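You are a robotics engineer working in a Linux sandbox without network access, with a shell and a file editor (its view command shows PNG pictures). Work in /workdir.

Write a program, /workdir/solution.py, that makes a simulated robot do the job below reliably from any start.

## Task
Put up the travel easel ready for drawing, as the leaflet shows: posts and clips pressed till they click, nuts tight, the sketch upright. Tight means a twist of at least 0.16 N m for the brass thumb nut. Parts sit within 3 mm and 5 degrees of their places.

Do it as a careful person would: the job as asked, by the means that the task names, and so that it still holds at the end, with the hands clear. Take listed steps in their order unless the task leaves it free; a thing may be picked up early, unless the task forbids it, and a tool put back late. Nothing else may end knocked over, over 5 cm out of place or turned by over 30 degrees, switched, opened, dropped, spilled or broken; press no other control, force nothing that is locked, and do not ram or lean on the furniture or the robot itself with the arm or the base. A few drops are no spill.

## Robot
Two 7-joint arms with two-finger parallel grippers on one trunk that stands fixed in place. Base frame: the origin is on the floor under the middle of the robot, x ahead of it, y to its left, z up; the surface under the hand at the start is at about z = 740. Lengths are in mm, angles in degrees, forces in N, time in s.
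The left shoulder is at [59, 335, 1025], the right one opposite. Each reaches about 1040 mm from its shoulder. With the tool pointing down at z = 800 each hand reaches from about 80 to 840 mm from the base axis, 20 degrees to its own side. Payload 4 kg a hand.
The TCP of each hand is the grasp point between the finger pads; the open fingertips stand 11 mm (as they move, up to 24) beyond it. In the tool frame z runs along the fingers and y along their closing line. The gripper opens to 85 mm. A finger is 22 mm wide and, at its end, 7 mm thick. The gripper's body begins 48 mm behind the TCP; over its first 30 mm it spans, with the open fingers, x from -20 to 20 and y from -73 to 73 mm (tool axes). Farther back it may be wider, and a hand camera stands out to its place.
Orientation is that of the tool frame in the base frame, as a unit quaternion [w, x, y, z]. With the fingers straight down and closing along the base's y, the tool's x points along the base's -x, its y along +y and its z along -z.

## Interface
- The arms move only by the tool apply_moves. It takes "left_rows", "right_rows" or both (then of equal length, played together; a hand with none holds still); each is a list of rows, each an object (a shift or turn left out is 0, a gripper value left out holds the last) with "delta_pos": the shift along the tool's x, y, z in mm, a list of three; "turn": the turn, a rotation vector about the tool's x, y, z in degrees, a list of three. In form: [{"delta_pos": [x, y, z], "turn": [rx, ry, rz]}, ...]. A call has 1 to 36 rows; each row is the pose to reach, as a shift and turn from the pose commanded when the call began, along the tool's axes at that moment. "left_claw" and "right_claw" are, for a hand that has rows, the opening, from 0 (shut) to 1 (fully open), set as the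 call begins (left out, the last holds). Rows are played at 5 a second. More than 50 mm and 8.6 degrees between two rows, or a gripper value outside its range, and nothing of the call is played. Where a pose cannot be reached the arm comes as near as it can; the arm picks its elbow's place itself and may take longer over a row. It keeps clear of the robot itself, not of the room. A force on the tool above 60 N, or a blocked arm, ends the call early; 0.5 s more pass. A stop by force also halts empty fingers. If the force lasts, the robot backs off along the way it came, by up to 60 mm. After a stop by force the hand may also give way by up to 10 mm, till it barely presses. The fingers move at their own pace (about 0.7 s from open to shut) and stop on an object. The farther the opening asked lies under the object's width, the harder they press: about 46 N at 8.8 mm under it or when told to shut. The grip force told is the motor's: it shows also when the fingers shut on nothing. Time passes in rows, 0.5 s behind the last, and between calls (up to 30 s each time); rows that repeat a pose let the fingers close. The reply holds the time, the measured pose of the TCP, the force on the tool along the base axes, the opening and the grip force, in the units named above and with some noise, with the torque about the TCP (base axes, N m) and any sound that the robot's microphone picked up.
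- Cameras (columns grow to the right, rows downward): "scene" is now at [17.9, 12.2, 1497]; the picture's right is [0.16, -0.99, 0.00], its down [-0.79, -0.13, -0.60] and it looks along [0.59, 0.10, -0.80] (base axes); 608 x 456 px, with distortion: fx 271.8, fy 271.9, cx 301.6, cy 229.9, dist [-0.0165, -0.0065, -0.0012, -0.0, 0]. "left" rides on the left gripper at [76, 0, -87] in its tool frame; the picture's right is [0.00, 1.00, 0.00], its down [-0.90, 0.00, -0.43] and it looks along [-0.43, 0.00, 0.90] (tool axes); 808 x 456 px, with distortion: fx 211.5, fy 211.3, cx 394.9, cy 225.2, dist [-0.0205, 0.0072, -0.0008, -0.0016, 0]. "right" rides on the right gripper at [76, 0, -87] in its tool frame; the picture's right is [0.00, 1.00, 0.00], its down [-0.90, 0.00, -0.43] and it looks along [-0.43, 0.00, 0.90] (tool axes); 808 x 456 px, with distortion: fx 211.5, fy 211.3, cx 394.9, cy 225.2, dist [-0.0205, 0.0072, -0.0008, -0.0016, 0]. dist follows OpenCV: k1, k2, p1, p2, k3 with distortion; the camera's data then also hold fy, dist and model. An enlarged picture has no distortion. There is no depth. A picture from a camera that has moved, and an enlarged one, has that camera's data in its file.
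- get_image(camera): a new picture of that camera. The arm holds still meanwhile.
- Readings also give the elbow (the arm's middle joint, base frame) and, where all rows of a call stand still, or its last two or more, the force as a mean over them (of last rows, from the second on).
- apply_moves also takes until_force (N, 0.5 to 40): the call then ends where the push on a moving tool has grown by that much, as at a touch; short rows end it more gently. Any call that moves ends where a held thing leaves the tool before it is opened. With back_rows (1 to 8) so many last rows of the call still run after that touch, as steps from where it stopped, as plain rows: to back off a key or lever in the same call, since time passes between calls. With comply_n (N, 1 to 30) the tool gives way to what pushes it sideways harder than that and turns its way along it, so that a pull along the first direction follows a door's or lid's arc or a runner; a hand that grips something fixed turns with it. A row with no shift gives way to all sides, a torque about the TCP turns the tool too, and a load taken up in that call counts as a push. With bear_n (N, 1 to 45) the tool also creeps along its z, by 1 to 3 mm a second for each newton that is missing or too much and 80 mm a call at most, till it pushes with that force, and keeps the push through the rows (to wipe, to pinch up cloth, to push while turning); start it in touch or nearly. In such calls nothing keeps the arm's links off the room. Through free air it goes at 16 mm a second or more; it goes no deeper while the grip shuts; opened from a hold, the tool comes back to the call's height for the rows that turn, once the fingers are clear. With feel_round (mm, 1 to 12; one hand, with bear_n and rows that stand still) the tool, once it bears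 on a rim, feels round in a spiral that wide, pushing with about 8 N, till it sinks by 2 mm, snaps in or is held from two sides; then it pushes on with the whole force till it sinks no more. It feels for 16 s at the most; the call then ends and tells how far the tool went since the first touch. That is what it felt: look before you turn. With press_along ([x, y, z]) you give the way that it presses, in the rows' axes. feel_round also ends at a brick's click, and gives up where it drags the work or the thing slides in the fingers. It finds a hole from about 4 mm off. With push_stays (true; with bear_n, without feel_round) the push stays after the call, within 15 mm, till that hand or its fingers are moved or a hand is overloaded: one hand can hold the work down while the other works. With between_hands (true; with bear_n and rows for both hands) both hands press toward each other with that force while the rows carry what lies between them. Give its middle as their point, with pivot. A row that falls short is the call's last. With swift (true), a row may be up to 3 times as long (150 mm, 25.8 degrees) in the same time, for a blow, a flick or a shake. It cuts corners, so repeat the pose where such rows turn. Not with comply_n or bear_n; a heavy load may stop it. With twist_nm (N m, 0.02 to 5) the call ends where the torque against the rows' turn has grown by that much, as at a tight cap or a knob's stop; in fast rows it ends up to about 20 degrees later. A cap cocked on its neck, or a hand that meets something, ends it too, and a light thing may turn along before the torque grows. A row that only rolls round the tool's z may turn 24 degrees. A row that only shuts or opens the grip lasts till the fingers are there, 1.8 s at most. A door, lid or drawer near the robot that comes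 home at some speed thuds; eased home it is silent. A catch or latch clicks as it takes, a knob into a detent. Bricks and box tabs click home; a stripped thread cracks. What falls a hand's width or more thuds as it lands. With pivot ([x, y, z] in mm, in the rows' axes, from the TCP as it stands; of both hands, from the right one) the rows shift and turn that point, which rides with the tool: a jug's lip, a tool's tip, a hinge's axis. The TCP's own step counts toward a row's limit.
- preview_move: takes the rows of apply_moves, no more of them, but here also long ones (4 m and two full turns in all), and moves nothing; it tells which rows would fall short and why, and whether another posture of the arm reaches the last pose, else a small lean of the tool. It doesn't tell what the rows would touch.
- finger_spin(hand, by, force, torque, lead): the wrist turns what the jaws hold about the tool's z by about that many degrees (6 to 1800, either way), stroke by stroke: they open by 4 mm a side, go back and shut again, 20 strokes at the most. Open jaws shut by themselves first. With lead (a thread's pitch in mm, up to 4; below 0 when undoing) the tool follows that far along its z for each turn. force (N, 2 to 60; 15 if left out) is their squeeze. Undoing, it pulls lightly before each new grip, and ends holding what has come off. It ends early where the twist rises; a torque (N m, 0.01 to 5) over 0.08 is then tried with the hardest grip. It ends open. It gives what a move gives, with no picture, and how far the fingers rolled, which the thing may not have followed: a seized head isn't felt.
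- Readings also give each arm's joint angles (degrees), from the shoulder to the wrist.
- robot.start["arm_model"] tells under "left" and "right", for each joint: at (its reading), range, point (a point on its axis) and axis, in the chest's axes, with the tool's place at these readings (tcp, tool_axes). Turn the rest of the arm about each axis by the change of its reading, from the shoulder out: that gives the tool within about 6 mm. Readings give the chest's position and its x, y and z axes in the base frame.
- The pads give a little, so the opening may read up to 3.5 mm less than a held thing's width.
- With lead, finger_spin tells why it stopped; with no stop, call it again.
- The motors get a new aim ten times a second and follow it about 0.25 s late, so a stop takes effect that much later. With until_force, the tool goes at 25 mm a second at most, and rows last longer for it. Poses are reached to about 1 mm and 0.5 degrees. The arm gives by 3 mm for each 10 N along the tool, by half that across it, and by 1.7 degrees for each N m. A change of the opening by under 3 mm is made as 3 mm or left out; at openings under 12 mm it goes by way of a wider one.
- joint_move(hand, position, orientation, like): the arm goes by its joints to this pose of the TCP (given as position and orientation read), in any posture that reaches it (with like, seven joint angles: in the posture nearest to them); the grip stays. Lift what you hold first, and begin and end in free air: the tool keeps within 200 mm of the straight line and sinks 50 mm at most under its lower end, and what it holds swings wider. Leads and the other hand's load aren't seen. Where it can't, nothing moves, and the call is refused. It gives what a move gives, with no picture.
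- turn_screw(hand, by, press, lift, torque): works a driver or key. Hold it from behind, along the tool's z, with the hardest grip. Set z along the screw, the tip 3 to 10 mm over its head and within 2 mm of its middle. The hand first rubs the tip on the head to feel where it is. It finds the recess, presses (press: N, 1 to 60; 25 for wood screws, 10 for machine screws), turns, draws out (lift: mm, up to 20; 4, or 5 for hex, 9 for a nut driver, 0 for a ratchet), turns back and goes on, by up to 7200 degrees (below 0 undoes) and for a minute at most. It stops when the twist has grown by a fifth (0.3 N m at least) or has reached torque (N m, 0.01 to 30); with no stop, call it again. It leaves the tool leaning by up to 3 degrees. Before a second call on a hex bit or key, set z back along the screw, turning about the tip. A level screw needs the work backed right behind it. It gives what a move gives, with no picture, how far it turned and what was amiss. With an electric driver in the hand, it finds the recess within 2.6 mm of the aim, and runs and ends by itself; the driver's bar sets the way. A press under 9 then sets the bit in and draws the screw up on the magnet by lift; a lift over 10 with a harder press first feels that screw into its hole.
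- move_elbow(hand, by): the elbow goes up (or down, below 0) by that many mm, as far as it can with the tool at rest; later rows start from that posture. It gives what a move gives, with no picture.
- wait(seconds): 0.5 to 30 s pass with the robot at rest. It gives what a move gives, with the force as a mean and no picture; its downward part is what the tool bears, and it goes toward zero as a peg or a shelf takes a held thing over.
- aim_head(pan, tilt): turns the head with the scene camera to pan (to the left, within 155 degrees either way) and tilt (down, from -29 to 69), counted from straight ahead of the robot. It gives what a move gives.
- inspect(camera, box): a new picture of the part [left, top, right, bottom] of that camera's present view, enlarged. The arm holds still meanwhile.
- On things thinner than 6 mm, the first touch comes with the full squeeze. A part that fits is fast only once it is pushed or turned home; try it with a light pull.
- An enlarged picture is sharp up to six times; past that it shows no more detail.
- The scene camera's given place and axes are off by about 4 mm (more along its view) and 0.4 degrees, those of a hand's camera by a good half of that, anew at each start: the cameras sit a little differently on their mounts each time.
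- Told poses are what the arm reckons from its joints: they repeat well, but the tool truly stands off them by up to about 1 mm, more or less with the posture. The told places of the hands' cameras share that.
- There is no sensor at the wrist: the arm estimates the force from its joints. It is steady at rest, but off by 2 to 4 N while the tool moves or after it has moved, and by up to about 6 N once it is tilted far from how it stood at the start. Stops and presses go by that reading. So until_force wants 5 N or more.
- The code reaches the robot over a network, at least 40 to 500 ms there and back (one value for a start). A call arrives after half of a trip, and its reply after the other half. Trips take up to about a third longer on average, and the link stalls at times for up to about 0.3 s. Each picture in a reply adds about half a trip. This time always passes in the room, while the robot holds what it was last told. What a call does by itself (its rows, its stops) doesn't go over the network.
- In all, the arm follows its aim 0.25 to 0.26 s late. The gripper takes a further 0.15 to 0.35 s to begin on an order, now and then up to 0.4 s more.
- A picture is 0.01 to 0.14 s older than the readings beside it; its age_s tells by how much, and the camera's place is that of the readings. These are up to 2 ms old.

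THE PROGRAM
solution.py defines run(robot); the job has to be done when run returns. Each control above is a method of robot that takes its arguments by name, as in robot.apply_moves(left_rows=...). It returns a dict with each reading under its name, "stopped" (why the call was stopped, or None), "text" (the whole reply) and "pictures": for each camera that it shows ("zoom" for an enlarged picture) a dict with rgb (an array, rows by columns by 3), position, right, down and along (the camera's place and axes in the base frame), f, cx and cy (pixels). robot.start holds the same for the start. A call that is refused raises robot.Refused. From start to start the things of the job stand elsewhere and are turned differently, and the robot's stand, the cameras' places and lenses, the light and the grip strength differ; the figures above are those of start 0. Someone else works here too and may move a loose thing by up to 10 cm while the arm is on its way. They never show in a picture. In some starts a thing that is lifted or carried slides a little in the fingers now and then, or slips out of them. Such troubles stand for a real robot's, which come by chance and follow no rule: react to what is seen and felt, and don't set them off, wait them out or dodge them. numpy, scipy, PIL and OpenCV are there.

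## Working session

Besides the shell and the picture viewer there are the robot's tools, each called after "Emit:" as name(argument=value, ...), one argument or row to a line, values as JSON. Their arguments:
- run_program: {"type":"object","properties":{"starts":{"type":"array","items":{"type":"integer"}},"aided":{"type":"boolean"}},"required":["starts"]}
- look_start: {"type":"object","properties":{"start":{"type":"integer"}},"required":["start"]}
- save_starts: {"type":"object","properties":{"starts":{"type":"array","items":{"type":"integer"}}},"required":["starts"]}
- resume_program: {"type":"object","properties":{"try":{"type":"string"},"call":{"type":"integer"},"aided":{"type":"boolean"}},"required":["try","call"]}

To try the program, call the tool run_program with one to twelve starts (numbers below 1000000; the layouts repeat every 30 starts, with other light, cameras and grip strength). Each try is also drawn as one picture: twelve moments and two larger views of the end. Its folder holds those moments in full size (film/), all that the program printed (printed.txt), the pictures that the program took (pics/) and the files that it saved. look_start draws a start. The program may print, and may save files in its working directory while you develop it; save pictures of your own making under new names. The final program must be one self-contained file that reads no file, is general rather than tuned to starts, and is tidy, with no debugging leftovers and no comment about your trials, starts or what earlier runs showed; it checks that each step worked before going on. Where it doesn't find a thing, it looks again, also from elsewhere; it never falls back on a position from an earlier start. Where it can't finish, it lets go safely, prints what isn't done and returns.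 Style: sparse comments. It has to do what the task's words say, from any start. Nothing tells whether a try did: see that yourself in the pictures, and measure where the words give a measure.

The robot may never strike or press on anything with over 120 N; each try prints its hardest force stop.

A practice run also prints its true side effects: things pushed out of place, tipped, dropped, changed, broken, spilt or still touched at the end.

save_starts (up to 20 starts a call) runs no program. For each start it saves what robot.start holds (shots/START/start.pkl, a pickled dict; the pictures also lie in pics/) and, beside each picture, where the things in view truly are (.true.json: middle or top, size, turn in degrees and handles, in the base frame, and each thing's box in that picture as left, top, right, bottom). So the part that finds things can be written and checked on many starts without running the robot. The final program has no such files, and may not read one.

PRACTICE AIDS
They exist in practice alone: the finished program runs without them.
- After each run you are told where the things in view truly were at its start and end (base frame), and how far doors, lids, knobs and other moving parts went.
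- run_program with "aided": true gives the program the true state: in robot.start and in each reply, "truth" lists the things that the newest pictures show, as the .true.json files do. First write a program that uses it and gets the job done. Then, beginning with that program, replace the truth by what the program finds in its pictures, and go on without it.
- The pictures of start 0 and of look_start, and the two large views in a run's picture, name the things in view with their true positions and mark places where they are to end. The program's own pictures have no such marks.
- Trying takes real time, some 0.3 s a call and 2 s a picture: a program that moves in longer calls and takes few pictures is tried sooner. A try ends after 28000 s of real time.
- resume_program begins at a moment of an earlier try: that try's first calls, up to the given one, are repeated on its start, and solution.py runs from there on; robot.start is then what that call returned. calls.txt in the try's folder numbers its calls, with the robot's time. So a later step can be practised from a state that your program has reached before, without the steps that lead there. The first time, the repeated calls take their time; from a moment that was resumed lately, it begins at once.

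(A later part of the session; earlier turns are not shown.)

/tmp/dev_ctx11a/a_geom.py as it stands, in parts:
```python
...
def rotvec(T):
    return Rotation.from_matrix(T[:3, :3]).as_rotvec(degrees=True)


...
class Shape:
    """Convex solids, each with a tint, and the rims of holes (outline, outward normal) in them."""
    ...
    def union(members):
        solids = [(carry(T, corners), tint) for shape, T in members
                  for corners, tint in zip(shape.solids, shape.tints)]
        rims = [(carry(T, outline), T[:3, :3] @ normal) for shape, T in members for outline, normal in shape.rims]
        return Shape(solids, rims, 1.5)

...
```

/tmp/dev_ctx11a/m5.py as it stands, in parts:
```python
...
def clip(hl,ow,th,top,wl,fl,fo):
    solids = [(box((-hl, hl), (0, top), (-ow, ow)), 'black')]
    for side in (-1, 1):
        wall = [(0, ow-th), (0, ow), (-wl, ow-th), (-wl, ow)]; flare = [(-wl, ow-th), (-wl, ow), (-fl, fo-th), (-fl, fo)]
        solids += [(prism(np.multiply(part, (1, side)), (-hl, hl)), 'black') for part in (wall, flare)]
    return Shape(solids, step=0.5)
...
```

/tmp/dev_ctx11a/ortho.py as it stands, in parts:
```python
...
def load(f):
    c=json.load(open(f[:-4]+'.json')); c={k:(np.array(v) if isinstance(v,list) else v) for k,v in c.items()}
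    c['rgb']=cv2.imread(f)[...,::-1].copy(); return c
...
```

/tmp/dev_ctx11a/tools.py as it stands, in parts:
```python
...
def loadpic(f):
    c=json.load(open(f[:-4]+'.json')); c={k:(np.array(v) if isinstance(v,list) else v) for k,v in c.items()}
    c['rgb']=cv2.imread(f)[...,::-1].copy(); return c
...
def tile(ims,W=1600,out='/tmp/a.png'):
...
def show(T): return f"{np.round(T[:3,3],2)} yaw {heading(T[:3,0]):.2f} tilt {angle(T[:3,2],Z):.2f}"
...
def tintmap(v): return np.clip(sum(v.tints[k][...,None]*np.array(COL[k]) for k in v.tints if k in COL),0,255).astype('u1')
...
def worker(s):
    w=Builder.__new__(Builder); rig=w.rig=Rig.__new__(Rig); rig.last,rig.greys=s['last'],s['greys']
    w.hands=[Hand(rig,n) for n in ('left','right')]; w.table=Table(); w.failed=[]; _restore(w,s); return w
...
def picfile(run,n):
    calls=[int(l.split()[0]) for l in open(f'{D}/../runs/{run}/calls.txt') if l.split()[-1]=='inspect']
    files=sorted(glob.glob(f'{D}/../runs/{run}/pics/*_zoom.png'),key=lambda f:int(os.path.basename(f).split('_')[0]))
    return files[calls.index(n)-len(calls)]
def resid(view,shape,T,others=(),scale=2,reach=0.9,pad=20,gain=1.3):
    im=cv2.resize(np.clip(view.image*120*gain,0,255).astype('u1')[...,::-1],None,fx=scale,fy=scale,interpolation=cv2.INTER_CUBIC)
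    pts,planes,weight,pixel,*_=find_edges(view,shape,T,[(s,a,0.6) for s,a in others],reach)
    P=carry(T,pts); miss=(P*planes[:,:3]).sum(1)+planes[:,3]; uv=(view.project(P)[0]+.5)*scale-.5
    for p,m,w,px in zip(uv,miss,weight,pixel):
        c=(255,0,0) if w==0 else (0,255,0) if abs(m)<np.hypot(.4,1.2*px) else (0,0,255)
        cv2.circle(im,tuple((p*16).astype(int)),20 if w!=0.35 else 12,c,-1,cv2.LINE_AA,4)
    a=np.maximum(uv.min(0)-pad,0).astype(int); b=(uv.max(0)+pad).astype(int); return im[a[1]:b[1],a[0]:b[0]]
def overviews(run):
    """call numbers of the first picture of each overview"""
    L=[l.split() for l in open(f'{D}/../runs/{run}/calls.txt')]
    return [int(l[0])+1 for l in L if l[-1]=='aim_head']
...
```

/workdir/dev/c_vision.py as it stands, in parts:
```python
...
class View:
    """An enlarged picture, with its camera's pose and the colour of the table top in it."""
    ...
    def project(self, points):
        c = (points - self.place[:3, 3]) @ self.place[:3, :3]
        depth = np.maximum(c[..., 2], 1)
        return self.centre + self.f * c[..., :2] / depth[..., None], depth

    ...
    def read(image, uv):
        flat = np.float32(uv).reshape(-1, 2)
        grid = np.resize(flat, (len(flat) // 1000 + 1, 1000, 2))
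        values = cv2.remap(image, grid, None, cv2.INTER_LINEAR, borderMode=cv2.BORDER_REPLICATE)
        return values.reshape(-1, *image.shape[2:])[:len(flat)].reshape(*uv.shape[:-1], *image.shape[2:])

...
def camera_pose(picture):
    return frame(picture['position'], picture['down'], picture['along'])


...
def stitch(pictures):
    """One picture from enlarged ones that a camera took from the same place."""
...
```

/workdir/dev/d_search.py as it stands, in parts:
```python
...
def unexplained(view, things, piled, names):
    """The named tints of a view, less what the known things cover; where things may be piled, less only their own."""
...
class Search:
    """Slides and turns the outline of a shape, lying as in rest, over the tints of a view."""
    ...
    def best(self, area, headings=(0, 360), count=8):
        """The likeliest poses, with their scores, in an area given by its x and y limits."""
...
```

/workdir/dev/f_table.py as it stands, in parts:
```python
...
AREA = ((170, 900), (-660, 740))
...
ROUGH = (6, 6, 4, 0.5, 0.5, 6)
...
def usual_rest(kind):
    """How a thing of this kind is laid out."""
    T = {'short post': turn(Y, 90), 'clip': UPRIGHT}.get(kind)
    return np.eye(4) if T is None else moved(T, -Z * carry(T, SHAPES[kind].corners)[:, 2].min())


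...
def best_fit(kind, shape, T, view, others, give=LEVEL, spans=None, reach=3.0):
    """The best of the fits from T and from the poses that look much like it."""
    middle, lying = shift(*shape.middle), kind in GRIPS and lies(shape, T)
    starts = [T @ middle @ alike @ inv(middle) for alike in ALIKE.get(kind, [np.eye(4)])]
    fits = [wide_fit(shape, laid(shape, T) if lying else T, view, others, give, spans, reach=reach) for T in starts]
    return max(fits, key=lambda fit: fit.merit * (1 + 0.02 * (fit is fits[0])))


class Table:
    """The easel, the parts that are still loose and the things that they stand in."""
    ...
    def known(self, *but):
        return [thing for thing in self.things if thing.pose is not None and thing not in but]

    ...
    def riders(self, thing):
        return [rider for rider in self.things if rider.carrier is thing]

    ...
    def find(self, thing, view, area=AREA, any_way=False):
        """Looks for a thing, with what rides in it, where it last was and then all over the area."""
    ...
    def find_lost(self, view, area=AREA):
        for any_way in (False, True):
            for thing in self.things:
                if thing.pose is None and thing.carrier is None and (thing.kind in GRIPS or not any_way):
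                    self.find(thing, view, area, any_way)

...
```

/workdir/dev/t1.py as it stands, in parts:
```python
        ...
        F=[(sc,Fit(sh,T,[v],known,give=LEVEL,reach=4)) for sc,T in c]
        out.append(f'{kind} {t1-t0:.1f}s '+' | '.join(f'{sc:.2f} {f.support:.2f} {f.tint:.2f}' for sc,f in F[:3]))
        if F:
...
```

```bash
cd /workdir/dev; cat i_steps.py; cat z_trace.py; cat tools.py; cat /tmp/pre.py; cat lg.sh lg2.sh
```

```text
# ---------------------------------------------------------------- the leaflet's steps

SIDES = (('left', -1), ('right', 1))
PENCIL = LEDGE @ shift(0, -13.2, LEDGE_THICK + 3.5)
STANDING, LADDER_WIDTH = 53.0, 60.0
STARTED, IN_PLACE = 14.0, 2.7


def leaning(kind, place, slant):
    """A sheet that stands against the ledge, raised by slant from its place."""
    return place @ shift(y=SHAPES[kind].corners[:, 2].max() * np.sin(np.radians(slant))) @ turn(X, slant)


def sheet_seat(kind, place):
    length = SHAPES[kind].corners[:, 1].max()
    upright = shift(*carry(place, (0, length, 0))) @ shift(0, -LADDER_WIDTH / 2, 12 - length) @ UPRIGHT
    return Seat(f'the {kind}', kind, place, 16, Z, leaning(kind, place @ shift(y=0.9), STANDING), upright)


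STEPS = [
    *POSTS,
    Seat('the rail', 'rail', shift(0, POST_Y, DECK + COLLAR), TALL_RISE + 11 - COLLAR),
    *(Seat(f'the {side} arm', 'arm', RAMP @ shift(x * POST_X), 10) for side, x in SIDES),
    Seat('the ledge', 'ledge', LEDGE, 29, None, STUDS),
    *(Seat(f'the {side} nut', 'nut', STUDS @ shift(x * POST_X, 0, LEDGE_THICK), 5, None,
           STUDS @ shift(x * POST_X, 0, LEDGE_THICK + 6)) for side, x in SIDES),
    sheet_seat('board', FACE),
    sheet_seat('pad', FACE @ shift(z=6)),
    *(Seat(f'the {side} clip', 'clip', FACE @ shift(x * NOTCH_X, NOTCH_Y, 7.7), 24, FACE[:3, 1],
           FACE @ shift(x * NOTCH_X, NOTCH_Y + 9.5, 7.7)) for side, x in SIDES),
    Seat('the eraser', 'eraser', shift(177, -15, DECK - 12), 12),
    Seat('the bottle', 'bottle', shift(177, -66, DECK - 14), 14),
    Seat('the pencil', 'pencil', PENCIL, 0, Z, shift(*PENCIL[:3, 3] + 9 * Z)),
]


def prods(face, depth, leans):
    """Poses of the shut fingers whose side, depth from their tips, lies on a face; its y leads inward."""
    return np.array([face @ turn(Y, side) @ turn(X, lean) @ shift(y=-11) @ turn(Z, yaw) @ DOWN
                     @ shift(z=depth - fingertip(0))
                     for side, lean, yaw in itertools.product((0, -15, 15, -30, 30), leans, (-90, 90))])


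class Builder(Worker):
    """Fits the parts to the easel. A fit_ method lets the part go in its seat, a fasten_ one makes it fast."""

    catches = 0

    @property
    def fast(self):
        return self.part.kind in SHEETS or self.rig.catches > self.catches

    def press_home(self, hand, way, forces):
        """Pushes harder and harder till the part clicks or something gives way."""
        for force in forces:
            if self.fast or hand.press(way, force) > 9 and force > forces[0]:
                break
        hand.press(way, 1.5)

    def tighten(self, hand):
        for _ in range(4):
            if self.rig.call('finger_spin', hand=hand.name, by=1800, lead=1, torque=0.22)['stopped']:
                break

    def fit_plain(self, hand, seat):
        self.insert(hand, seat)
        self.let_go(hand)

    def fit_post(self, hand, seat):
        self.insert(hand, seat)
        self.press_home(hand, -Z, (17, 24, 30))
        self.let_go(hand)

    def fasten_post(self, seat):
        """Presses on the post's peg with the shut fingers."""
        home = self.easel.pose @ seat.place
        peg = shift(*carry(home, max(self.part.shape.corners, key=lambda corner: corner[2])))
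        hand, T = self.reach_for([peg @ yaw @ turn(Y, lean) @ DOWN @ shift(z=-fingertip(0))
                                  for yaw in yaws(12) for lean in (0, -12, 12)], 0, 1)
        hand.line(moved(T, 15 * Z), 0)
        hand.feel(moved(T, -3 * Z), 7)
        self.press_home(hand, -Z, (25, 35, 45))
        hand.withdraw()
        hand.jaws(85)
        return hand

    def fit_nut(self, hand, seat):
        """Sets the nut on its stud, and turns it at once if it sits true in the hand."""
        self.insert(hand, seat)
        if angle(hand.held[:3, 2], -Z) < 2 and np.hypot(*hand.held[:2, 3]) < 1:
            self.tighten(hand)
        self.let_go(hand)

    def fasten_nut(self, seat):
        """Grips the nut where it stands on its stud and turns it on."""
        holds, home = GRIPS['nut'], self.easel.pose @ seat.place
        width = round(holds.widths[0] + SPARE)
        nut = home @ shift(z=np.clip(carry(inv(home), self.part.pose[:3, 3])[2], 0, 7))
        hand, T = self.reach_for(nut @ holds.poses[(holds.leans == 0) & ~holds.makeshift], width, 1.5)
        hand.line(T @ shift(z=-25), width)
        hand.feel(T, 9)
        self.tighten(hand)
        hand.withdraw()
        return hand

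    def fit_sheet(self, hand, seat):
        """Stands the sheet against the ledge and lowers it as it leans on the rear finger."""
        self.insert(hand, seat)
        E, length = self.easel.pose, hand.thing.shape.corners[:, 1].max()
        start = inv(E) @ hand.pose
        rear = int(start[1, 1] < 0)
        finger = gripper(round(LADDER_WIDTH)).solids[1 - rear]
        tops = [carry(leaning(seat.kind, seat.place, slant), (0, length, 0)) for slant in np.linspace(STANDING, 0, 19)]
        tops += [tops[-1] + Y * back for back in (2, 4)]
        overlap = tops[0][2] - carry(start, finger)[:, 2].min()
        upright, poses = swing(start[:3, 1] * (1 - 2 * rear), Y), []
        for k, top in enumerate(tops[3:], 1):
            T = shift(*start[:3, 3]) @ pose(rotvec=upright * min(k / 6, 1)) @ shift(*-start[:3, 3]) @ start
            T = moved(T, Z * (top[2] - np.interp(k, (0, 8), (overlap, 13)) - carry(T, finger)[:, 2].min()))
            T = moved(T, Y * (LADDER_WIDTH * (rear - 0.5) + carry(inv(T), top)[1]) / T[1, 1])
            if seat.kind == 'pad':
                T = moved(T, Z * max(1.5 - carry(inv(seat.place) @ T, finger)[:, 2].min(), 0) / FACE[2, 2])
            poses.append(E @ T)
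        hand.jaws(22)
        hand.thing.pose, hand.thing = E @ seat.place, None
        hand.follow(poses, LADDER_WIDTH)
        hand.withdraw()

    def fasten_sheet(self, seat):
        """Nudges the sheet into its place with the shut fingers."""
        home, shape = self.easel.pose @ seat.place, self.part.shape
        off = carry(inv(home), self.part.middle) - shape.middle
        right, top, thick = shape.corners.max(0)
        way, x, y = (X * np.sign(off[0]), right, 0.4 * top) if abs(off[0]) > off[1] else (Y, 0, top)
        edge = home @ shift(x * way[0], y, thick - 2 + max(off[2], 0)) @ turn(Z, heading(way) + 90)
        back = home[:3, :3] @ way * (off @ way + 6)
        hand, T = self.reach_for(prods(moved(edge, back), 5, (0,))[:6], 0, 0.5)
        hand.line(T @ shift(z=-25), 0)
        hand.feel(T, 8)
        hand.feel(moved(hand.pose, -back), 9)
        hand.line(moved(hand.pose, unit(back) * 4))
        hand.withdraw()
        hand.jaws(85)
        return hand

    fit_board = fit_pad = fit_sheet
    fasten_board = fasten_pad = fasten_sheet

    def fit_clip(self, hand, seat):
        """Slides the clip on far enough for it to hold by itself."""
        for _ in range(3):
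            tool, out = self.offer(hand, seat)
            hand.line(moved(tool, out * (seat.depth - 4)))
            if hand.feel(tool, 8, slow=10) > 2:
                hand.feel(tool, 8, slow=10)
            if (hand.pose - self.aim(hand, seat))[:3, 3] @ out < SEATED:
                return self.let_go(hand)
            hand.line(moved(hand.pose, out * seat.depth), step=6)
        raise Trouble('the clip does not go on')

    def fasten_clip(self, seat):
        """One hand pushes on the clip's spine while the other stands against the ledge below it."""
        E, x = self.easel.pose, seat.place[0, 3]
        out = E[:3, :3] @ seat.out
        spine = E @ FACE @ shift(x, NOTCH_Y + 1.6, 5.5) @ turn(Z, 180)
        pushes = list(self.choices(prods(spine @ shift(y=-12), 5, (0, 15, 30)), 0, 1))
        stands = list(self.choices(prods(E @ LEDGE @ shift(x, -23.5, 25), 16, (0, -12, -25)), 0, 0))
        pairs = [(a + b + 3 * ramp(gap(gripper(0), A, carry(B, gripper(0).skin(20)[:, :3])), 40, 15), first, A, second, B)
                 for (a, first, A), (b, second, B) in itertools.product(pushes, stands) if first is not second]
        if not pairs:
            raise Trouble('the hands cannot both reach the easel')
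        _, pusher, push, holder, stand = min(pairs, key=lambda pair: pair[0])
        self.park(but=pusher)
        self.travel(pusher, moved(push, out * 6) @ shift(z=-35), 0)
        self.travel(holder, moved(stand, -out * 6) @ shift(z=-35), 0)
        holder.line(moved(stand, -out * 6), step=10)
        holder.line(moved(stand, out * 2.5))
        pusher.line(moved(push, out * 6), step=10)
        pusher.feel(moved(push, -out * 14), 7)
        self.press_home(pusher, -out, (14, 22, 30, 38, 45))
        for hand, away in ((pusher, out), (holder, -out)):
            hand.line(moved(hand.pose, away * 8))
            hand.withdraw()
        self.park(but=pusher)
        pusher.jaws(85)
        return pusher

    def fit_pencil(self, hand, seat):
        tool, out = self.offer(hand, seat)
        hand.feel(tool, 7)
        self.let_go(hand)

    def check(self, seat, hand=None):
        """Looks at the part in its seat; gives how far it is off, in mm or in steps of 1.6 degrees."""
        thing = self.part
        thing.pose = self.easel.pose @ seat.place
        hand = hand or self.hover(thing.middle, 180 + thing.shape.radius)
        view = hand.look(thing.corners(max(30, 90 - thing.shape.radius)))
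        self.measure_easel(view, thing.middle)
        home, others = self.easel.pose @ seat.place, self.table.others(thing)
        axes, give = home @ shift(*thing.shape.middle), (2, 2, 2, 1.5, 1.5, 1.5)
        fit = Fit(thing.shape, home, view, others, give, axes)
        if not fit.good or fit.support < 0.85 and thing.kind in (*SHEETS, 'clip'):
            fit = wide_fit(thing.shape, home, view, others, give, (9, 13, 7, 0, 0, 6), axes)
        if not fit.good or fit.support < PLAIN.get(thing.kind, 0):
            thing.pose = None
            return np.inf
        thing.pose = fit.pose
        off, ray = carry(fit.pose, thing.shape.middle) - axes[:3, 3], unit(axes[:3, 3] - view.place[:3, 3])
        return max(np.linalg.norm(off - 0.5 * ray * (off @ ray)), apart(home, fit.pose)[1] / 1.6)

    def attempt(self, seat, again):
        """Goes on with a step from where it stands."""
        kind = seat.kind.split()[-1]
        fit, fasten = getattr(self, 'fit_' + kind, self.fit_plain), getattr(self, 'fasten_' + kind, None)
        self.empty_hands()
        if self.easel.pose is None:
            self.find_lost()
        off = self.check(seat) if self.part else np.inf
        if off > (STARTED if fasten else IN_PLACE):
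            self.part = self.part if np.isfinite(off) else None
            if again and not self.part or self.table.lacks(seat.kind):
                self.find_lost(seat.kind)
            hand, chosen = self.bring(seat, self.part)
            self.part, self.catches = hand.thing, self.rig.catches
            fit(hand, chosen)
            off = self.check(seat, hand)
        leeway = 1.8 if seat.kind in SHEETS and not again else IN_PLACE
        if fasten and off < STARTED and (off > leeway or not self.fast):
            off = self.check(seat, fasten(seat))
        if off > IN_PLACE or fasten and not self.fast:
            raise Trouble('it is not in its place' if off > IN_PLACE else 'it is not fast')
        aside = carry(inv(self.easel.pose @ seat.place), self.part.middle)[0]
        self.table.attach(self.part, seat.place @ shift(aside if seat.kind in (*SHEETS, 'ledge') else 0))

    def put(self, seat):
        """Does one step of the leaflet; false if it could not be done."""
        self.part, self.failed, self.table.blanks = None, [], []
        for again in range(8):
            self.tried = None
            try:
                self.attempt(seat, again)
                return True
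            except Exception as trouble:
                print(f'{seat.name}: {trouble}')
                self.failed += [self.tried] if self.tried else []
        return False


def run(robot):
    builder = Builder(robot)
        builder.take_stock()
    done = list(itertools.takewhile(builder.put, STEPS))
    for tidy in (builder.empty_hands, builder.park):
            tidy()
    missing = ', '.join(seat.name for seat in STEPS[len(done):])
    print(f'Not done: {missing}.' if missing else 'The easel is ready.')


# ---------------------------------------------------------------- DEV TRACE (not in the final program)
import pickle, base64, time, traceback, os, sys, zlib
np.set_printoptions(precision=1, suppress=True, linewidth=200)
_L = dict(n=0, pic=0, f=None, views=[], fits=[], t0=time.time(), step='')
def log(*a):
    if _L['f'] is None: _L['f'] = open('log.txt', 'w')
    print(*a, file=_L['f'], flush=True)
def _p(T): return f"{np.round(T[:3,3],1)} r{np.round(rotvec(T),1)}"
_call = Rig.call
def _traced_call(self, method, **a):
    _L['n'] += 1
    try:
        r = _call(self, method, **a)
    except Trouble as e:
        _L['n'] -= 1
        log('   refused', method, e); raise
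    if method != 'inspect':
        opts = {k: (len(v) if 'rows' in k else np.round(v, 2).tolist() if not isinstance(v, str) else v) for k, v in a.items()}
        s = f"   #{_L['n']} {method} {opts}"
        side = a.get('hand') or ('left' if 'left_rows' in a else 'right' if 'right_rows' in a else None)
        if side and 'left_position' in r:
            s += f" t{r['time_s']:.0f} p{r[side+'_position']} F{r[side+'_wrist_force']} w{r[side+'_width']} g{r[side+'_gripper_force']} j{[round(x) for x in r[side+'_joint angles']]}".replace(', ', ',')
        if r.get('stopped'): s += f" STOP {r['stopped']}"
        extra = [l for l in r['text'].splitlines() if not l.startswith(('time_s', 'left_', 'right_', 'chest', 'head pan', 'left joints', 'right joints'))]
        if extra and not (method == 'preview_move' and 'short' not in r['text']): s += ' | ' + ' / '.join(extra)[:420]
        log(s)
    return r
Rig.call = _traced_call
def _overlay(view, items, name):
    im = np.clip(view.image * 140, 0, 255).astype('u1')[..., ::-1].copy()
    for k, (sh, T) in enumerate(items):
        rows, outl, *_ = visible_edges(view, sh, T, [(s, t, 0) for j, (s, t) in enumerate(items) if j != k])
        for p, o in zip(view.project(carry(T, rows[:, :3]))[0], outl):
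            cv2.circle(im, tuple((p * 16).astype(int)), 14, (0, 255, 0) if o else (255, 0, 255), -1, cv2.LINE_AA, 4)
    cv2.imwrite(f"v{_L['n']:04d}_{name.replace(' ', '_')}.jpg", im, [cv2.IMWRITE_JPEG_QUALITY, 88])
_look = Hand.look
def _traced_look(self, *a, **k):
    v = _look(self, *a, **k); _L['views'].append((v, _L['n']))
    if hasattr(_L['w'], 'table'): pickle.dump(dict(_state(_L['w']), hand=self.name, place=v.place), open(f"look{_L['n']}.pkl", 'wb'))
    return v
Hand.look = _traced_look
_fit = Fit.__init__
def _traced_fit(self, shape, *a, **k):
    _fit(self, shape, *a, **k); self.shape = shape; _L['fits'].append(self)
Fit.__init__ = _traced_fit
def _state(w):
    t = w.table
    kinds = {id(s): k for k, s in SHAPES.items()}
    return dict(v=1, things=[(x.kind, x.pose, x.upset, t.things.index(x.carrier) if x.carrier in t.things else None, x.slot) for x in t.things],
                members=[(kinds[id(s)], T) for s, T in t.members], spots=t.seen_spots, head=w.head_error, sightings=w.sightings, greys=w.rig.greys,
                lenses={n: dict(f=p['f'], cx=p['cx'], cy=p['cy'], shape=p['rgb'].shape) for n, p in w.rig.lenses.items()},
                last={k: v for k, v in w.rig.last.items() if k not in ('pictures', 'text', 'truth')}, n=_L['n'],
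                hands=[(h.mount, t.things.index(h.thing) if h.thing in t.things else None, h.held) for h in w.hands])
def _restore(w, s):
    t = w.table
    t.things = [Thing(k) for k, *_ in s['things']]
    for x, (k, T, lying, c, slot) in zip(t.things, s['things']):
        x.pose, x.upset, x.carrier, x.slot = T, lying and s.get("v", 0) > 0, None if c is None else t.things[c], slot
    t.easel = w.easel = t.things[0]
    t.members = [(SHAPES[k], T) for k, T in s['members']]
    if len(t.members) > 1: t.easel.shape = Shape.union(t.members)
    t.seen_spots, w.head_error, w.sightings = s['spots'], s['head'], s.get('sightings', [])
    for h, (m, k, held) in zip(w.hands, s['hands']):
        h.mount, h.thing, h.held = m, None if k is None else t.things[k], held
def _dump(w, name):
    items = w.table.others() + [(h.thing.shape, h.pose @ h.held) for h in w.hands if h.thing and h.held is not None]
    for v, n in _L['views']:
        keep, _L['n'] = _L['n'], n
        _overlay(v, items, name); _L['n'] = keep
    _L['views'] = []
def _wrap(cls, name, after=None):
    f = getattr(cls, name)
    def g(self, *a, **k):
        what = ' '.join(str(getattr(x, 'name', None) or getattr(x, 'kind', '')) for x in a)
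        log(f"> {name} {what}")
        if name != 'put': _L['fits'] = []
        try:
            r = f(self, *a, **k)
        except Trouble as e:
            log(f"! {name}: {e}"); _dump(self, 'fail_' + name); raise
        except Exception:
            if name in ('attempt', 'find_lost', 'send_home'): log('CRASH', traceback.format_exc()); print('CRASH', name)
            raise
        finally:
            if name in ('measure_load', 'measure_easel', 'check', 'locate', 'verify', 'take'):
                log('     fits', ' '.join(f'{x.support:.2f}/{x.tint:.2f}' for x in _L['fits'][:14]))
        if after: after(self, r, *a)
        return r
    setattr(cls, name, g)
_line = Hand.feel
def _traced_feel(self, *a, **k):
    if _L['views']: _dump(_L['w'], 'pre')
    r = _line(self, *a, **k); log(f'     feel left {r:.1f}'); return r
Hand.feel = _traced_feel
def _after_load(w, r, hand, *a): log('     held', _p(hand.held))
def _after_easel(w, r, *a): log('     easel', _p(w.easel.pose)); _dump(w, 'easel')
def _after_take(w, r, hand, *a): log('     took', r, _p(hand.held) if hand.thing else ''); _dump(w, 'take')
def _after_check(w, r, *a):
    f = _L['fits'][-1]; log('     check', a[0].name, 'off', round(float(r), 1), np.round(f.change, 1), round(f.support, 2), round(f.tint, 2))
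    _dump(w, 'check')
for _n, _a in dict(take=_after_take, measure_load=_after_load, measure_easel=_after_easel, insert=None, lay_down=None, let_go=None,
                   find_lost=None, check=_after_check, put=None, fasten_clip=None, fasten_nut=None, aim=None, fasten_post=None, fasten_pad=None, fasten_board=None, survey=None, send_home=None, drag=None, attempt=None).items():
    if hasattr(Builder, _n): _wrap(Builder, _n, _a)
_plan = Plan.__init__
def _traced_plan(self, *a, **k):
    t = time.time(); _plan(self, *a, **k)
    log(f"   plan {self.thing.kind} at {np.round(self.thing.middle)} up {(self.thing.pose[2,:3]*100).round().astype(int)} cost {self.cost:.1f} {time.time()-t:.1f}s", [(int(s), int(e), 'LR'[h], int(self.grips.leans[g]), round(float(self.costs[s, h, g]), 1), round(float(self.costs[e, h, g]), 1)) for s, e, h, g in self.legs])
Plan.__init__ = _traced_plan
_init, _stock, _put = Builder.__init__, Builder.take_stock, Builder.put
class _Done(BaseException): pass
def _traced_init(self, robot):
    _L['w'] = self
    if not RESUME: return _init(self, robot)
    s = pickle.loads(zlib.decompress(base64.b64decode(RESUME)))
    def rig_init(rig, robot):
        rig.robot, rig.last, rig.greys, rig.catches = robot, s['last'], s['greys'], 0
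        rig.lenses = {n: dict(p, rgb=np.zeros(p['shape'], 'u1')) for n, p in s['lenses'].items()}
    Rig.__init__ = rig_init
    _init(self, robot); _restore(self, s); _L['n'] = s['n']
def _traced_stock(self):
    if not RESUME:
        _stock(self); _dump(self, 'stock')
        log('missing', [x.kind for x in self.table.things if x.pose is None])
        for x in self.table.known(): log('  ', x.kind, np.round(carry(x.pose, x.shape.middle)), round(heading(x.pose[:3, 0])))
def _traced_put(self, seat, *a, **k):
    k0 = [s.name for s in STEPS].index(seat.name)
    if k0 < FIRST: return True
    if not os.path.exists(f'state{k0}.pkl'): pickle.dump(_state(self), open(f'state{k0}.pkl', 'wb'))
    if k0 >= UNTIL: raise _Done()
    log(f"=== step {k0} {seat.name} call {_L['n']} real {time.time()-_L['t0']:.0f}")
    return _put(self, seat, *a, **k)
Builder.__init__, Builder.take_stock, Builder.put = _traced_init, _traced_stock, _traced_put
_run = run
def run(robot):
    try:
        _run(robot)
    except _Done:
        pass
    except Exception:
        print(traceback.format_exc()[-900:]); log(traceback.format_exc())
    w = _L['w']
    pickle.dump(_state(w), open('state_end.pkl', 'wb'))
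    if not os.path.exists(f'state{len(w.table.members)-1}.pkl') and not any(h.thing for h in w.hands):
        pickle.dump(_state(w), open(f'state{len(w.table.members)-1}.pkl', 'wb'))
    print(f"on easel: {len(w.table.members)-1}, calls {_L['n']}, real {time.time()-_L['t0']:.0f} s")
import sys, os, json, pickle, glob
D=os.path.dirname(os.path.abspath(__file__))
for f in sorted(os.path.basename(x) for x in glob.glob(D+'/[a-j]_*.py')):
    exec(compile(open(os.path.join(D,f)).read(),f,'exec'))
np.set_printoptions(precision=2,suppress=True,linewidth=160)
def loadpic(f):
    c=json.load(open(f[:-4]+'.json')); c={k:(np.array(v) if isinstance(v,list) else v) for k,v in c.items()}
    c['rgb']=cv2.imread(f)[...,::-1].copy(); return c
def mkview(f,corr=np.eye(4),grey=(118,121,124)):
    c=loadpic(f); v=View(c,frame(c['position'],c['down'],c['along'])@corr,grey); v.rgb=c['rgb']; return v
def overlay(view,items,scale=1,crop=True,rot=False,gain=1.3,pad=25):
    im=np.clip(view.image*120*gain,0,255).astype('u1')[...,::-1].copy() if not hasattr(view,'rgb') else np.clip(view.rgb[...,::-1]*float(gain),0,255).astype('u1')
    im=cv2.resize(im,None,fx=scale,fy=scale,interpolation=cv2.INTER_CUBIC); U=[]
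    for k,(sh,T) in enumerate(items):
        rows,outl,*_=visible_edges(view,sh,T,[(s,t,0) for j,(s,t) in enumerate(items) if j!=k])
        uv=(view.project(carry(T,rows[:,:3]))[0]+0.5)*scale-0.5; U.append(uv)
        for p,o in zip(uv,outl): cv2.circle(im,tuple((p*16).astype(int)),12,(0,255,0) if o else (255,0,255),-1,cv2.LINE_AA,4)
    U=np.vstack(U) if U else []
    if crop and len(U):
        a=np.maximum(U.min(0)-pad,0).astype(int); b=(U.max(0)+pad).astype(int); im=im[a[1]:b[1],a[0]:b[0]]
    return np.ascontiguousarray(im[::-1,::-1]) if rot else im
def tile(ims,W=1600,out='/tmp/a.png'):
    rows=[[]]; w=0
    for i in ims:
        i=i[:,:W]
        if w+i.shape[1]>W: rows.append([]); w=0
        rows[-1].append(i); w+=i.shape[1]+3
    R=[]
    for r in rows:
        if not r: continue
        H=max(i.shape[0] for i in r); m=np.hstack([np.pad(i,((0,H-i.shape[0]+3),(0,3),(0,0))) for i in r])[:,:W]
        R.append(np.pad(m,((0,0),(0,W-m.shape[1]),(0,0))))
    cv2.imwrite(out,np.vstack(R))
def show(T): return f"{np.round(T[:3,3],2)} yaw {heading(T[:3,0]):.2f} tilt {angle(T[:3,2],Z):.2f}"
def survey(s,run='009'):
    d=pickle.load(open(f'../runs/{run}_start{s}/survey.pkl','rb')); v=View(d['p'],camera_pose(d['p']),d['greys']['scene']); return v
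COL=dict(wood=(0,110,255),pale=(160,255,255),brass=(0,255,0),blue=(255,0,0),green=(0,120,0),black=(255,0,255),white=(255,255,255),dark=(255,0,255))
def tintmap(v): return np.clip(sum(v.tints[k][...,None]*np.array(COL[k]) for k in v.tints if k in COL),0,255).astype('u1')
_tr=open(os.path.join(D,'z_trace.py')).read()
exec(_tr[_tr.index('def _restore'):_tr.index('def _dump')])
def worker(s):
    w=Builder.__new__(Builder); rig=w.rig=Rig.__new__(Rig); rig.last,rig.greys=s['last'],s['greys']
    w.hands=[Hand(rig,n) for n in ('left','right')]; w.table=Table(); w.failed=[]; _restore(w,s); return w
def at(run,n):
    s=pickle.load(open(f'{D}/../runs/{run}/look{n}.pkl','rb')); w=worker(s); hand=w.hands[s['hand']=='right']
    v=View(loadpic(picfile(run,n)),s['place'],s['greys'][s['hand']])
    v.blockers=[(gripper(round(hand.width),False),hand.pose,1.5)]
    return w,hand,v
def picfile(run,n):
    calls=[int(l.split()[0]) for l in open(f'{D}/../runs/{run}/calls.txt') if l.split()[-1]=='inspect']
    files=sorted(glob.glob(f'{D}/../runs/{run}/pics/*_zoom.png'),key=lambda f:int(os.path.basename(f).split('_')[0]))
    return files[calls.index(n)-len(calls)]
def resid(view,shape,T,others=(),scale=2,reach=0.9,pad=20,gain=1.3):
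    im=cv2.resize(np.clip(view.image*120*gain,0,255).astype('u1')[...,::-1],None,fx=scale,fy=scale,interpolation=cv2.INTER_CUBIC)
    pts,planes,weight,pixel,*_=find_edges(view,shape,T,[(s,a,0.6) for s,a in others],reach)
    P=carry(T,pts); miss=(P*planes[:,:3]).sum(1)+planes[:,3]; uv=(view.project(P)[0]+.5)*scale-.5
    for p,m,w,px in zip(uv,miss,weight,pixel):
        c=(255,0,0) if w==0 else (0,255,0) if abs(m)<np.hypot(.4,1.2*px) else (0,0,255)
        cv2.circle(im,tuple((p*16).astype(int)),20 if w!=0.35 else 12,c,-1,cv2.LINE_AA,4)
    a=np.maximum(uv.min(0)-pad,0).astype(int); b=(uv.max(0)+pad).astype(int); return im[a[1]:b[1],a[0]:b[0]]
def overviews(run):
    """call numbers of the first picture of each overview"""
    L=[l.split() for l in open(f'{D}/../runs/{run}/calls.txt')]
    return [int(l[0])+1 for l in L if l[-1]=='aim_head']
def overview(run,n,state=0):
    s=pickle.load(open(f'{D}/../runs/{run}/state{state}.pkl','rb'))
    p=stitch([loadpic(picfile(run,n+k)) for k in range(6)])
    return View(p,camera_pose(p)@s['head'],s['greys']['scene'])
exec(open('/workdir/dev/tools.py').read().replace("os.path.dirname(os.path.abspath(__file__))","'/workdir/dev'"))
def looks(run): return sorted(int(f.split('look')[1][:-4]) for f in glob.glob(f'/workdir/runs/{run}/look*.pkl'))
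def crop(v,mid,r=22,size=380,items=()):
    uv,d=v.project(mid); h=r*v.f/d; s=size/(2*h)
    M=np.array([[s,0,size/2-s*uv[0]],[0,s,size/2-s*uv[1]]])
    im=cv2.warpAffine(np.clip(v.image*150,0,255).astype('u1')[...,::-1],M,(size,size),flags=cv2.INTER_CUBIC)
    for sh,T in items:
        rows,outl,*_=visible_edges(v,sh,T,[])
        for p,o in zip(v.project(carry(T,rows[:,:3]))[0]@M[:,:2].T+M[:,2],outl): cv2.circle(im,tuple((p*16).astype(int)),14,(0,255,0) if o else (255,0,255),-1,cv2.LINE_AA,4)
    cv2.putText(im,f'{angle(v.place[:3,3]-mid,Z):.0f}deg {d:.0f}mm',(3,13),0,0.5,(0,255,255),1)
    return im
#!/bin/bash
# lg.sh run [from-pattern] : compact log
cd /workdir/runs/$1; awk -v p="${2:-=== step}" 'index($0,p){f=1} f' log.txt | grep -v "^  File\|^    [a-z~_]\|preview_move {'[a-z_]*': [0-9]*}$" | sed "s/apply_moves //; s/'//g; s/left_rows: /L/; s/right_rows: /R/; s/left_claw/claw/; s/right_claw/claw/" | cut -c1-${3:-230}
#!/bin/bash
# lg2.sh run from to : terse log between call numbers
cd /workdir/runs/$1; awk -v a="$2" -v b="$3" '$1 ~ /^#/ && substr($1,2)+0 >= a {f=1} f{ if ($1 ~ /^#/ && substr($1,2)+0 > b) exit; print}' log.txt | grep -v "^  File\|^    [a-z~_]\|preview_move {'[a-z_]*': [0-9]*}$\|^> \(measure\|let_go\|put\|insert\|check\)" | sed "s/apply_moves //; s/'//g; s/left_rows: /L/; s/right_rows: /R/; s/left_claw/claw/; s/right_claw/claw/; s/ t[0-9]* p/ p/; s/the commanded pose is now the measured one//g; s/the force on the tool changed by as much as was asked/touch/g; s/| stopped in row.*touch;//; s/stopped in row//; s/^  *//" | if [ -z "$5" ]; then sed 's/ j\[[-0-9,]*\]//'; else cat; fi | cut -c1-${4:-200}
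```

```bash
cd /workdir/dev; for r in 030_start157 030_start167 029_start156; do echo "== $r"; awk '/=== step 0/{exit} 1' ../runs/$r/log.txt | grep -v "preview_move\|apply_moves" | cut -c1-200 | head -50; done; grep -l "^missing \[.\+\]" ../runs/0[23]*/log.txt | while read f; do echo $f $(grep "^missing" $f); done
```

```text
== 030_start157
> find_lost 
> survey 
> send_home left
> send_home right
   #9 joint_move {'hand': 'right', 'position': [400.0, -570.0, 1030.0], 'orientation': [-0.0, 1.0, -0.08, -0.0], 'like': [-35, 20, 0, 88, 0, 72, 26]} t17 p[400.0,-570.0,1030.0] F[0.3,-0.1,0.8] w85.1 g
   #10 aim_head {'pan': 4, 'tilt': 53}
> send_home left
> send_home right
> send_home left
> send_home right
> send_home left
missing ['leaflet']
   base [522.  -7. 751.] -88
   rack [493. 433. 754.] -22
   board [505. 462. 825.] -22
   pad [485. 411. 820.] -22
   holder [ 528. -336.  750.] 1
   tall post [ 505. -336.  804.] 1
   tall post [ 553. -335.  804.] -90
   cradle [347. -15. 749.] -100
   pencil [347. -20. 756.] -100
   ledge [545. 294. 753.] -1
   rail [515. 221. 746.] -173
   arm [ 543. -212.  762.] -90
   arm [ 531. -255.  762.] -88
   bottle [ 707. -420.  776.] 13
   eraser [ 382. -247.  753.] -136
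   nut [ 390. -404.  747.] 45
   nut [ 557. -433.  747.] 155
   short post [ 654. -108.  750.] -114
   short post [ 785. -237.  750.] 179
   clip [ 336. -309.  753.] -138
   clip [ 714. -243.  753.] 76
== 030_start167
> find_lost 
> survey 
> send_home left
> send_home right
   #9 aim_head {'pan': 4, 'tilt': 53}
> send_home left
> send_home right
> send_home left
> send_home right
> send_home left
missing ['rack', 'board', 'pad']
   base [573. 113. 751.] -95
   leaflet [885.  17. 871.] -94
   holder [ 580. -226.  750.] -176
   tall post [ 604. -225.  804.] -86
   tall post [ 556. -229.  804.] 5
   cradle [431. 209. 749.] -98
   pencil [430. 206. 756.] -99
   ledge [582. 418. 753.] 8
   rail [547. 328. 746.] -2
   arm [ 404. -372.  762.] 24
   arm [591. -98. 762.] -86
   bottle [ 708. -336.  776.] 18
   eraser [431. -43. 753.] -109
   nut [ 419. -221.  747.] -164
   nut [ 490. -414.  747.] 5
   short post [ 656. -155.  750.] -99
   short post [721.  60. 750.] -99
   clip [ 511. -359.  753.] -74
   clip [ 528. -299.  753.] -4
== 029_start156
> find_lost 
> survey 
> send_home left
> send_home right
   #9 aim_head {'pan': 4, 'tilt': 53}
> send_home left
> send_home right
   #32 joint_move {'hand': 'right', 'position': [400.0, -570.0, 1030.0], 'orientation': [-0.0, 1.0, -0.08, -0.0], 'like': [-35, 20, 0, 88, 0, 72, 26]} t93 p[400.4,-570.6,1030.4] F[1.3,-0.1,0.7] w85.3 
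> send_home right
> send_home left
> send_home right
> send_home left
> send_home right
missing ['nut']
   base [473.  43. 751.] -96
   leaflet [782.  83. 871.] -82
   rack [438. 445. 754.] 14
   board [429. 472. 824.] 14
   pad [444. 421. 820.] 14
   holder [ 486. -273.  750.] -6
   tall post [ 461. -271.  804.] -6
   tall post [ 509. -275.  804.] -96
   cradle [301.  85. 749.] -96
   pencil [300.  81. 756.] -96
   ledge [469. 333. 753.] 0
   rail [465. 263. 746.] -2
   arm [ 382. -469.  762.] -76
   arm [ 512. -180.  762.] -92
   bottle [ 679. -231.  776.] 123
   eraser [ 313. -248.  753.] -2
   nut [331. -56. 747.] 179
   short post [ 608. -368.  750.] -95
   short post [623. -91. 750.] -35
   clip [ 263. -211.  753.] 71
   clip [ 337. -174.  751.] -90
../runs/022_start15/log.txt missing ['nut']
../runs/022_start19/log.txt missing ['bottle']
../runs/022_start25/log.txt missing ['nut']
../runs/023_start4/log.txt missing ['nut']
../runs/023_start5/log.txt missing ['nut']
../runs/025_start22/log.txt missing ['nut']
../runs/025_start26/log.txt missing ['cradle', 'pencil']
../runs/029_start156/log.txt missing ['nut']
../runs/030_start157/log.txt missing ['leaflet']
../runs/030_start167/log.txt missing ['rack', 'board', 'pad']
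```

```bash
cd /workdir/dev; cat > st1.py <<'EOF'
exec(open('/tmp/pre.py').read())
import time
def raw(run):
    s=pickle.load(open(f'{D}/../runs/{run}/state0.pkl','rb')); n=overviews(run)[0]
    p=stitch([loadpic(picfile(run,n+k)) for k in range(6)])
    return View(p,camera_pose(p),s['greys']['scene']), s
if __name__=='__main__':
  for run in sys.argv[1:]:
    v,s=raw(run); t=Table(); t0=time.time(); t.find_lost(v)
    w=worker(s); ref=w.table.known(); bad=[]
    for x in t.things:
        if x.pose is None: bad.append('MISS '+x.kind); continue
        d=min([np.linalg.norm(x.middle-r.middle) for r in ref if r.kind==x.kind] or [999])
        if d>22: bad.append(f'{x.kind} {np.round(x.middle)} d{d:.0f}'+(' upset' if x.upset else ''))
    print(run,f'{time.time()-t0:.0f}s','head',np.round(s['head'][:3,3],1),np.round(rotvec(s['head']),2),bad,flush=True)
EOF
python st1.py 030_start157 030_start167 029_start156 025_start22 025_start26
```

```text
030_start157 40s head [2.  0.8 3.2] [-0.43 -0.17  0.27] ['MISS leaflet']
030_start167 38s head [-0.9  2.  -6. ] [-0.24  0.09  0.1 ] ['MISS rack', 'MISS board', 'MISS pad']
029_start156 40s head [-4.  -3.1  2. ] [ 0.04 -0.1  -0.17] ['MISS base', 'MISS nut', 'short post [895. 713. 750.] d849']
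025_start22 37s head [  0.3   1.7 -10.2] [-0.12  0.25 -0.04] ['nut [ 325. -244.  746.] d292']
025_start26 38s head [-1.7 -1.6 -2.3] [0.18 0.08 0.16] ['cradle [267.  60. 749.] d999', 'pencil [266.  57. 756.] d999']
```

```bash
cd /workdir/dev; cat > st2.py <<'EOF'
exec(open('st1.py').read().split("if __name__")[0])
def probe(run,kind):
    v,s=raw(run); t=Table(); w=worker(s)
    for x in t.things:
        if x.kind==kind: break
        if x.carrier is None: t.find(x,v)
    thing=x; riders=t.riders(thing); shape=thing.shape
    if riders: shape=Shape.union([(shape,np.eye(4))]+[(r.shape,r.slot) for r in riders])
    others=t.others(thing); tints=unexplained(v,others,False,{*shape.tints,'clutter'}-{None})
    hs=(-130,-50) if kind=='leaflet' else (0,360)
    found=Search(v,tints,shape,usual_rest(kind)).best(AREA,hs); ims=[]
    for sc,T in found[:4]:
        t0=time.time();f=best_fit(kind,shape,T,v,others,ROUGH,None,3+shape.radius/40); t1=time.time()
        g=best_fit(kind,shape,T,v,others,ROUGH,(21,21,0,0,0,8),3+shape.radius/40); t2=time.time()
        print(run,kind,f'{sc:.2f}',show(T),f'| sup {f.support:.2f} tint {f.tint:.2f}',show(f.pose),f'| wide {g.support:.2f} {g.tint:.2f}',show(g.pose),f'{t1-t0:.1f} {t2-t1:.1f}')
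        if len(ims)<2: ims+= [resid(v,shape,f.pose,others,scale=1),resid(v,shape,g.pose,others,scale=1)]
    return ims
tile(probe('030_start157','leaflet')+probe('030_start167','rack')+probe('029_start156','base'))
EOF
python st2.py
```

```text
030_start157 leaflet 0.48 [710.  46. 740.] yaw -90.85 tilt 0.00 | sup 0.44 tint 0.67 [717.05  29.31 739.78] yaw -84.62 tilt 0.22 | wide 0.80 0.68 [743.38  35.68 735.63] yaw -84.24 tilt 0.32 0.1 0.4
030_start157 leaflet 0.44 [784.  36. 740.] yaw -77.79 tilt 0.00 | sup 0.13 tint 0.67 [784.44  40.98 737.3 ] yaw -78.95 tilt 0.14 | wide 0.92 0.69 [749.44  25.98 741.34] yaw -84.86 tilt 0.33 0.0 0.3
030_start157 leaflet 0.43 [618.   8. 740.] yaw -86.49 tilt 0.00 | sup 0.24 tint 0.59 [617.47   4.15 737.35] yaw -84.19 tilt 0.03 | wide 0.24 0.59 [617.47   4.15 737.35] yaw -84.19 tilt 0.03 0.0 0.2
030_start157 leaflet 0.43 [666.   0. 740.] yaw -73.44 tilt 0.00 | sup 0.16 tint 0.64 [665.45  -3.61 740.73] yaw -72.25 tilt 0.06 | wide 0.16 0.64 [665.45  -3.61 740.73] yaw -72.25 tilt 0.06 0.0 0.3
030_start167 rack 0.50 [258.96 -14.18 740.  ] yaw 86.41 tilt 0.00 | sup 0.06 tint 0.72 [258.04 -10.77 739.86] yaw 86.87 tilt 0.04 | wide 0.12 0.71 [266.91  -8.75 739.41] yaw 90.17 tilt 0.20 0.2 0.5
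030_start167 rack 0.49 [265.55 -83.38 740.  ] yaw 89.94 tilt 0.00 | sup 0.11 tint 0.69 [267.14 -85.71 739.44] yaw 90.10 tilt 0.03 | wide 0.11 0.69 [267.14 -85.71 739.44] yaw 90.10 tilt 0.03 0.0 0.3
030_start167 rack 0.49 [ 265.55 -103.15  740.  ] yaw 89.94 tilt 0.00 | sup 0.12 tint 0.68 [ 266.98 -100.65  739.61] yaw 90.12 tilt 0.07 | wide 0.12 0.68 [ 266.98 -100.65  739.61] yaw 90.12 tilt 0.07 0.0 0.3
030_start167 rack 0.48 [265.55  18.77 740.  ] yaw 89.94 tilt 0.00 | sup 0.11 tint 0.72 [265.81  16.51 741.  ] yaw 90.11 tilt 0.20 | wide 0.11 0.72 [265.81  16.51 741.  ] yaw 90.11 tilt 0.20 0.0 0.3
029_start156 base 0.27 [469.83  74.59 740.  ] yaw -95.98 tilt 0.00 | sup 1.00 tint 0.41 [471.89  74.3  740.13] yaw -95.93 tilt 0.05 | wide 1.00 0.41 [471.89  74.3  740.13] yaw -95.93 tilt 0.05 0.0 0.0
029_start156 base 0.27 [469.83  74.59 740.  ] yaw -95.98 tilt 0.00 | sup 1.00 tint 0.41 [471.89  74.3  740.13] yaw -95.93 tilt 0.05 | wide 1.00 0.41 [471.89  74.3  740.13] yaw -95.93 tilt 0.05 0.0 0.0
029_start156 base 0.19 [ 288.06 -570.05  740.  ] yaw -25.48 tilt 0.00 | sup 0.05 tint 0.28 [ 288.14 -571.73  740.32] yaw -24.92 tilt 0.04 | wide 0.05 0.28 [ 288.14 -571.73  740.32] yaw -24.92 tilt 0.04 0.0 0.4
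029_start156 base 0.16 [ 379.88 -588.79  740.  ] yaw 93.56 tilt 0.00 | sup 0.07 tint 0.22 [ 380.91 -591.2   741.68] yaw 94.33 tilt 0.06 | wide 0.07 0.22 [ 380.91 -591.2   741.68] yaw 94.33 tilt 0.06 0.0 0.3
```

View /tmp/a.png

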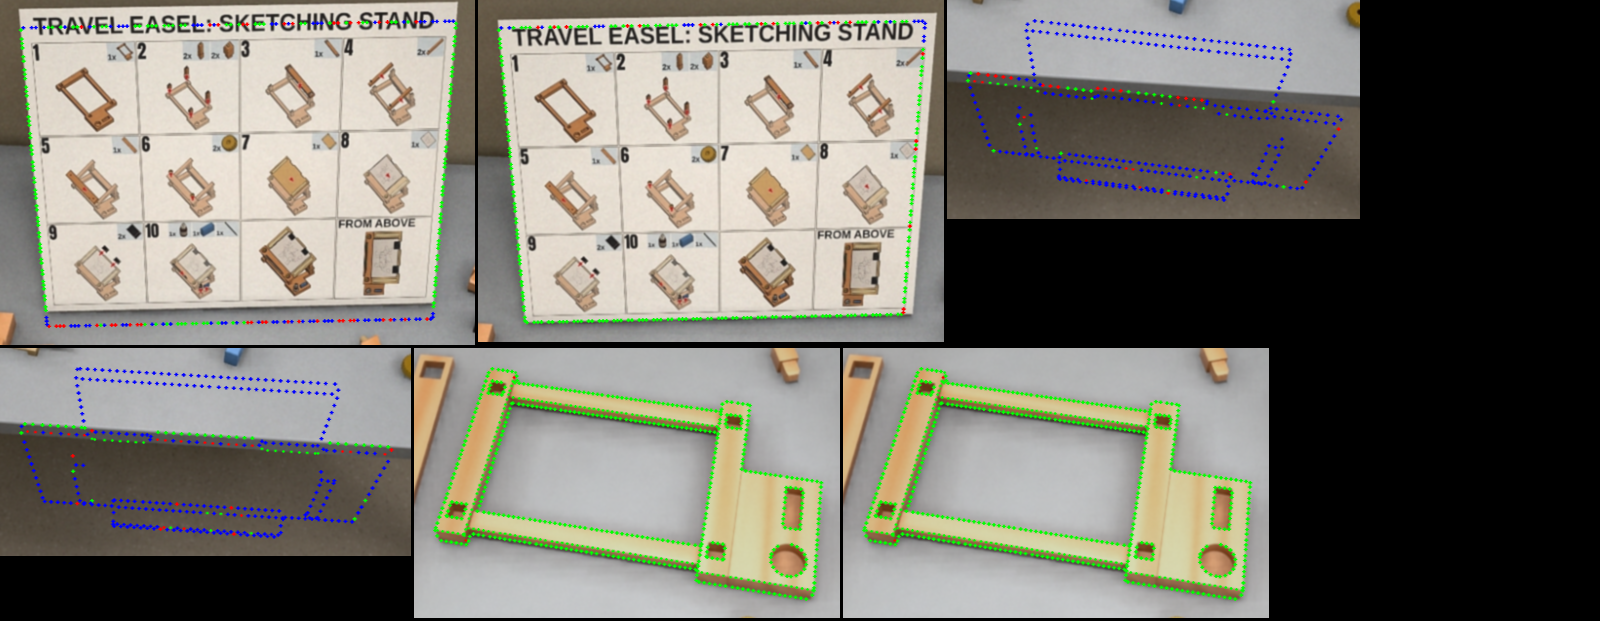

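```bash
cd /workdir/dev; cat > st3.py <<'EOF'
exec(open('st1.py').read().split("if __name__")[0])
ims=[]
for run in ['030_start157','030_start167','029_start156']:
    v,s=raw(run)
    im=np.clip(v.image*v.grey,0,255).astype('u1')[...,::-1]
    print(run,v.grey)
    ims+=[cv2.resize(im,None,fx=0.44,fy=0.44,interpolation=cv2.INTER_AREA),cv2.resize(tintmap(v),None,fx=0.44,fy=0.44,interpolation=cv2.INTER_AREA)]
    if '156' in run:
        for p in [(472,74-115,762),(472-10,74-160,762),(472+72,74,757),(472,74+115,762)]:
            uv=v.project(np.array(p,float))[0].astype(int); print(p,v.image[uv[1],uv[0]]*v.grey)
tile(ims)
EOF
python st3.py
```

```text
030_start157 [116.62 114.78 115.78]
030_start167 [141.2  135.99 123.3 ]
029_start156 [184.78 178.77 172.54]
(472, -41, 762) [254.15 214.64 143.63]
(462, -86, 762) [254.63 222.18 158.81]
(544, 74, 757) [255.   228.99 166.08]
(472, 189, 762) [254.78 192.31 122.32]
```

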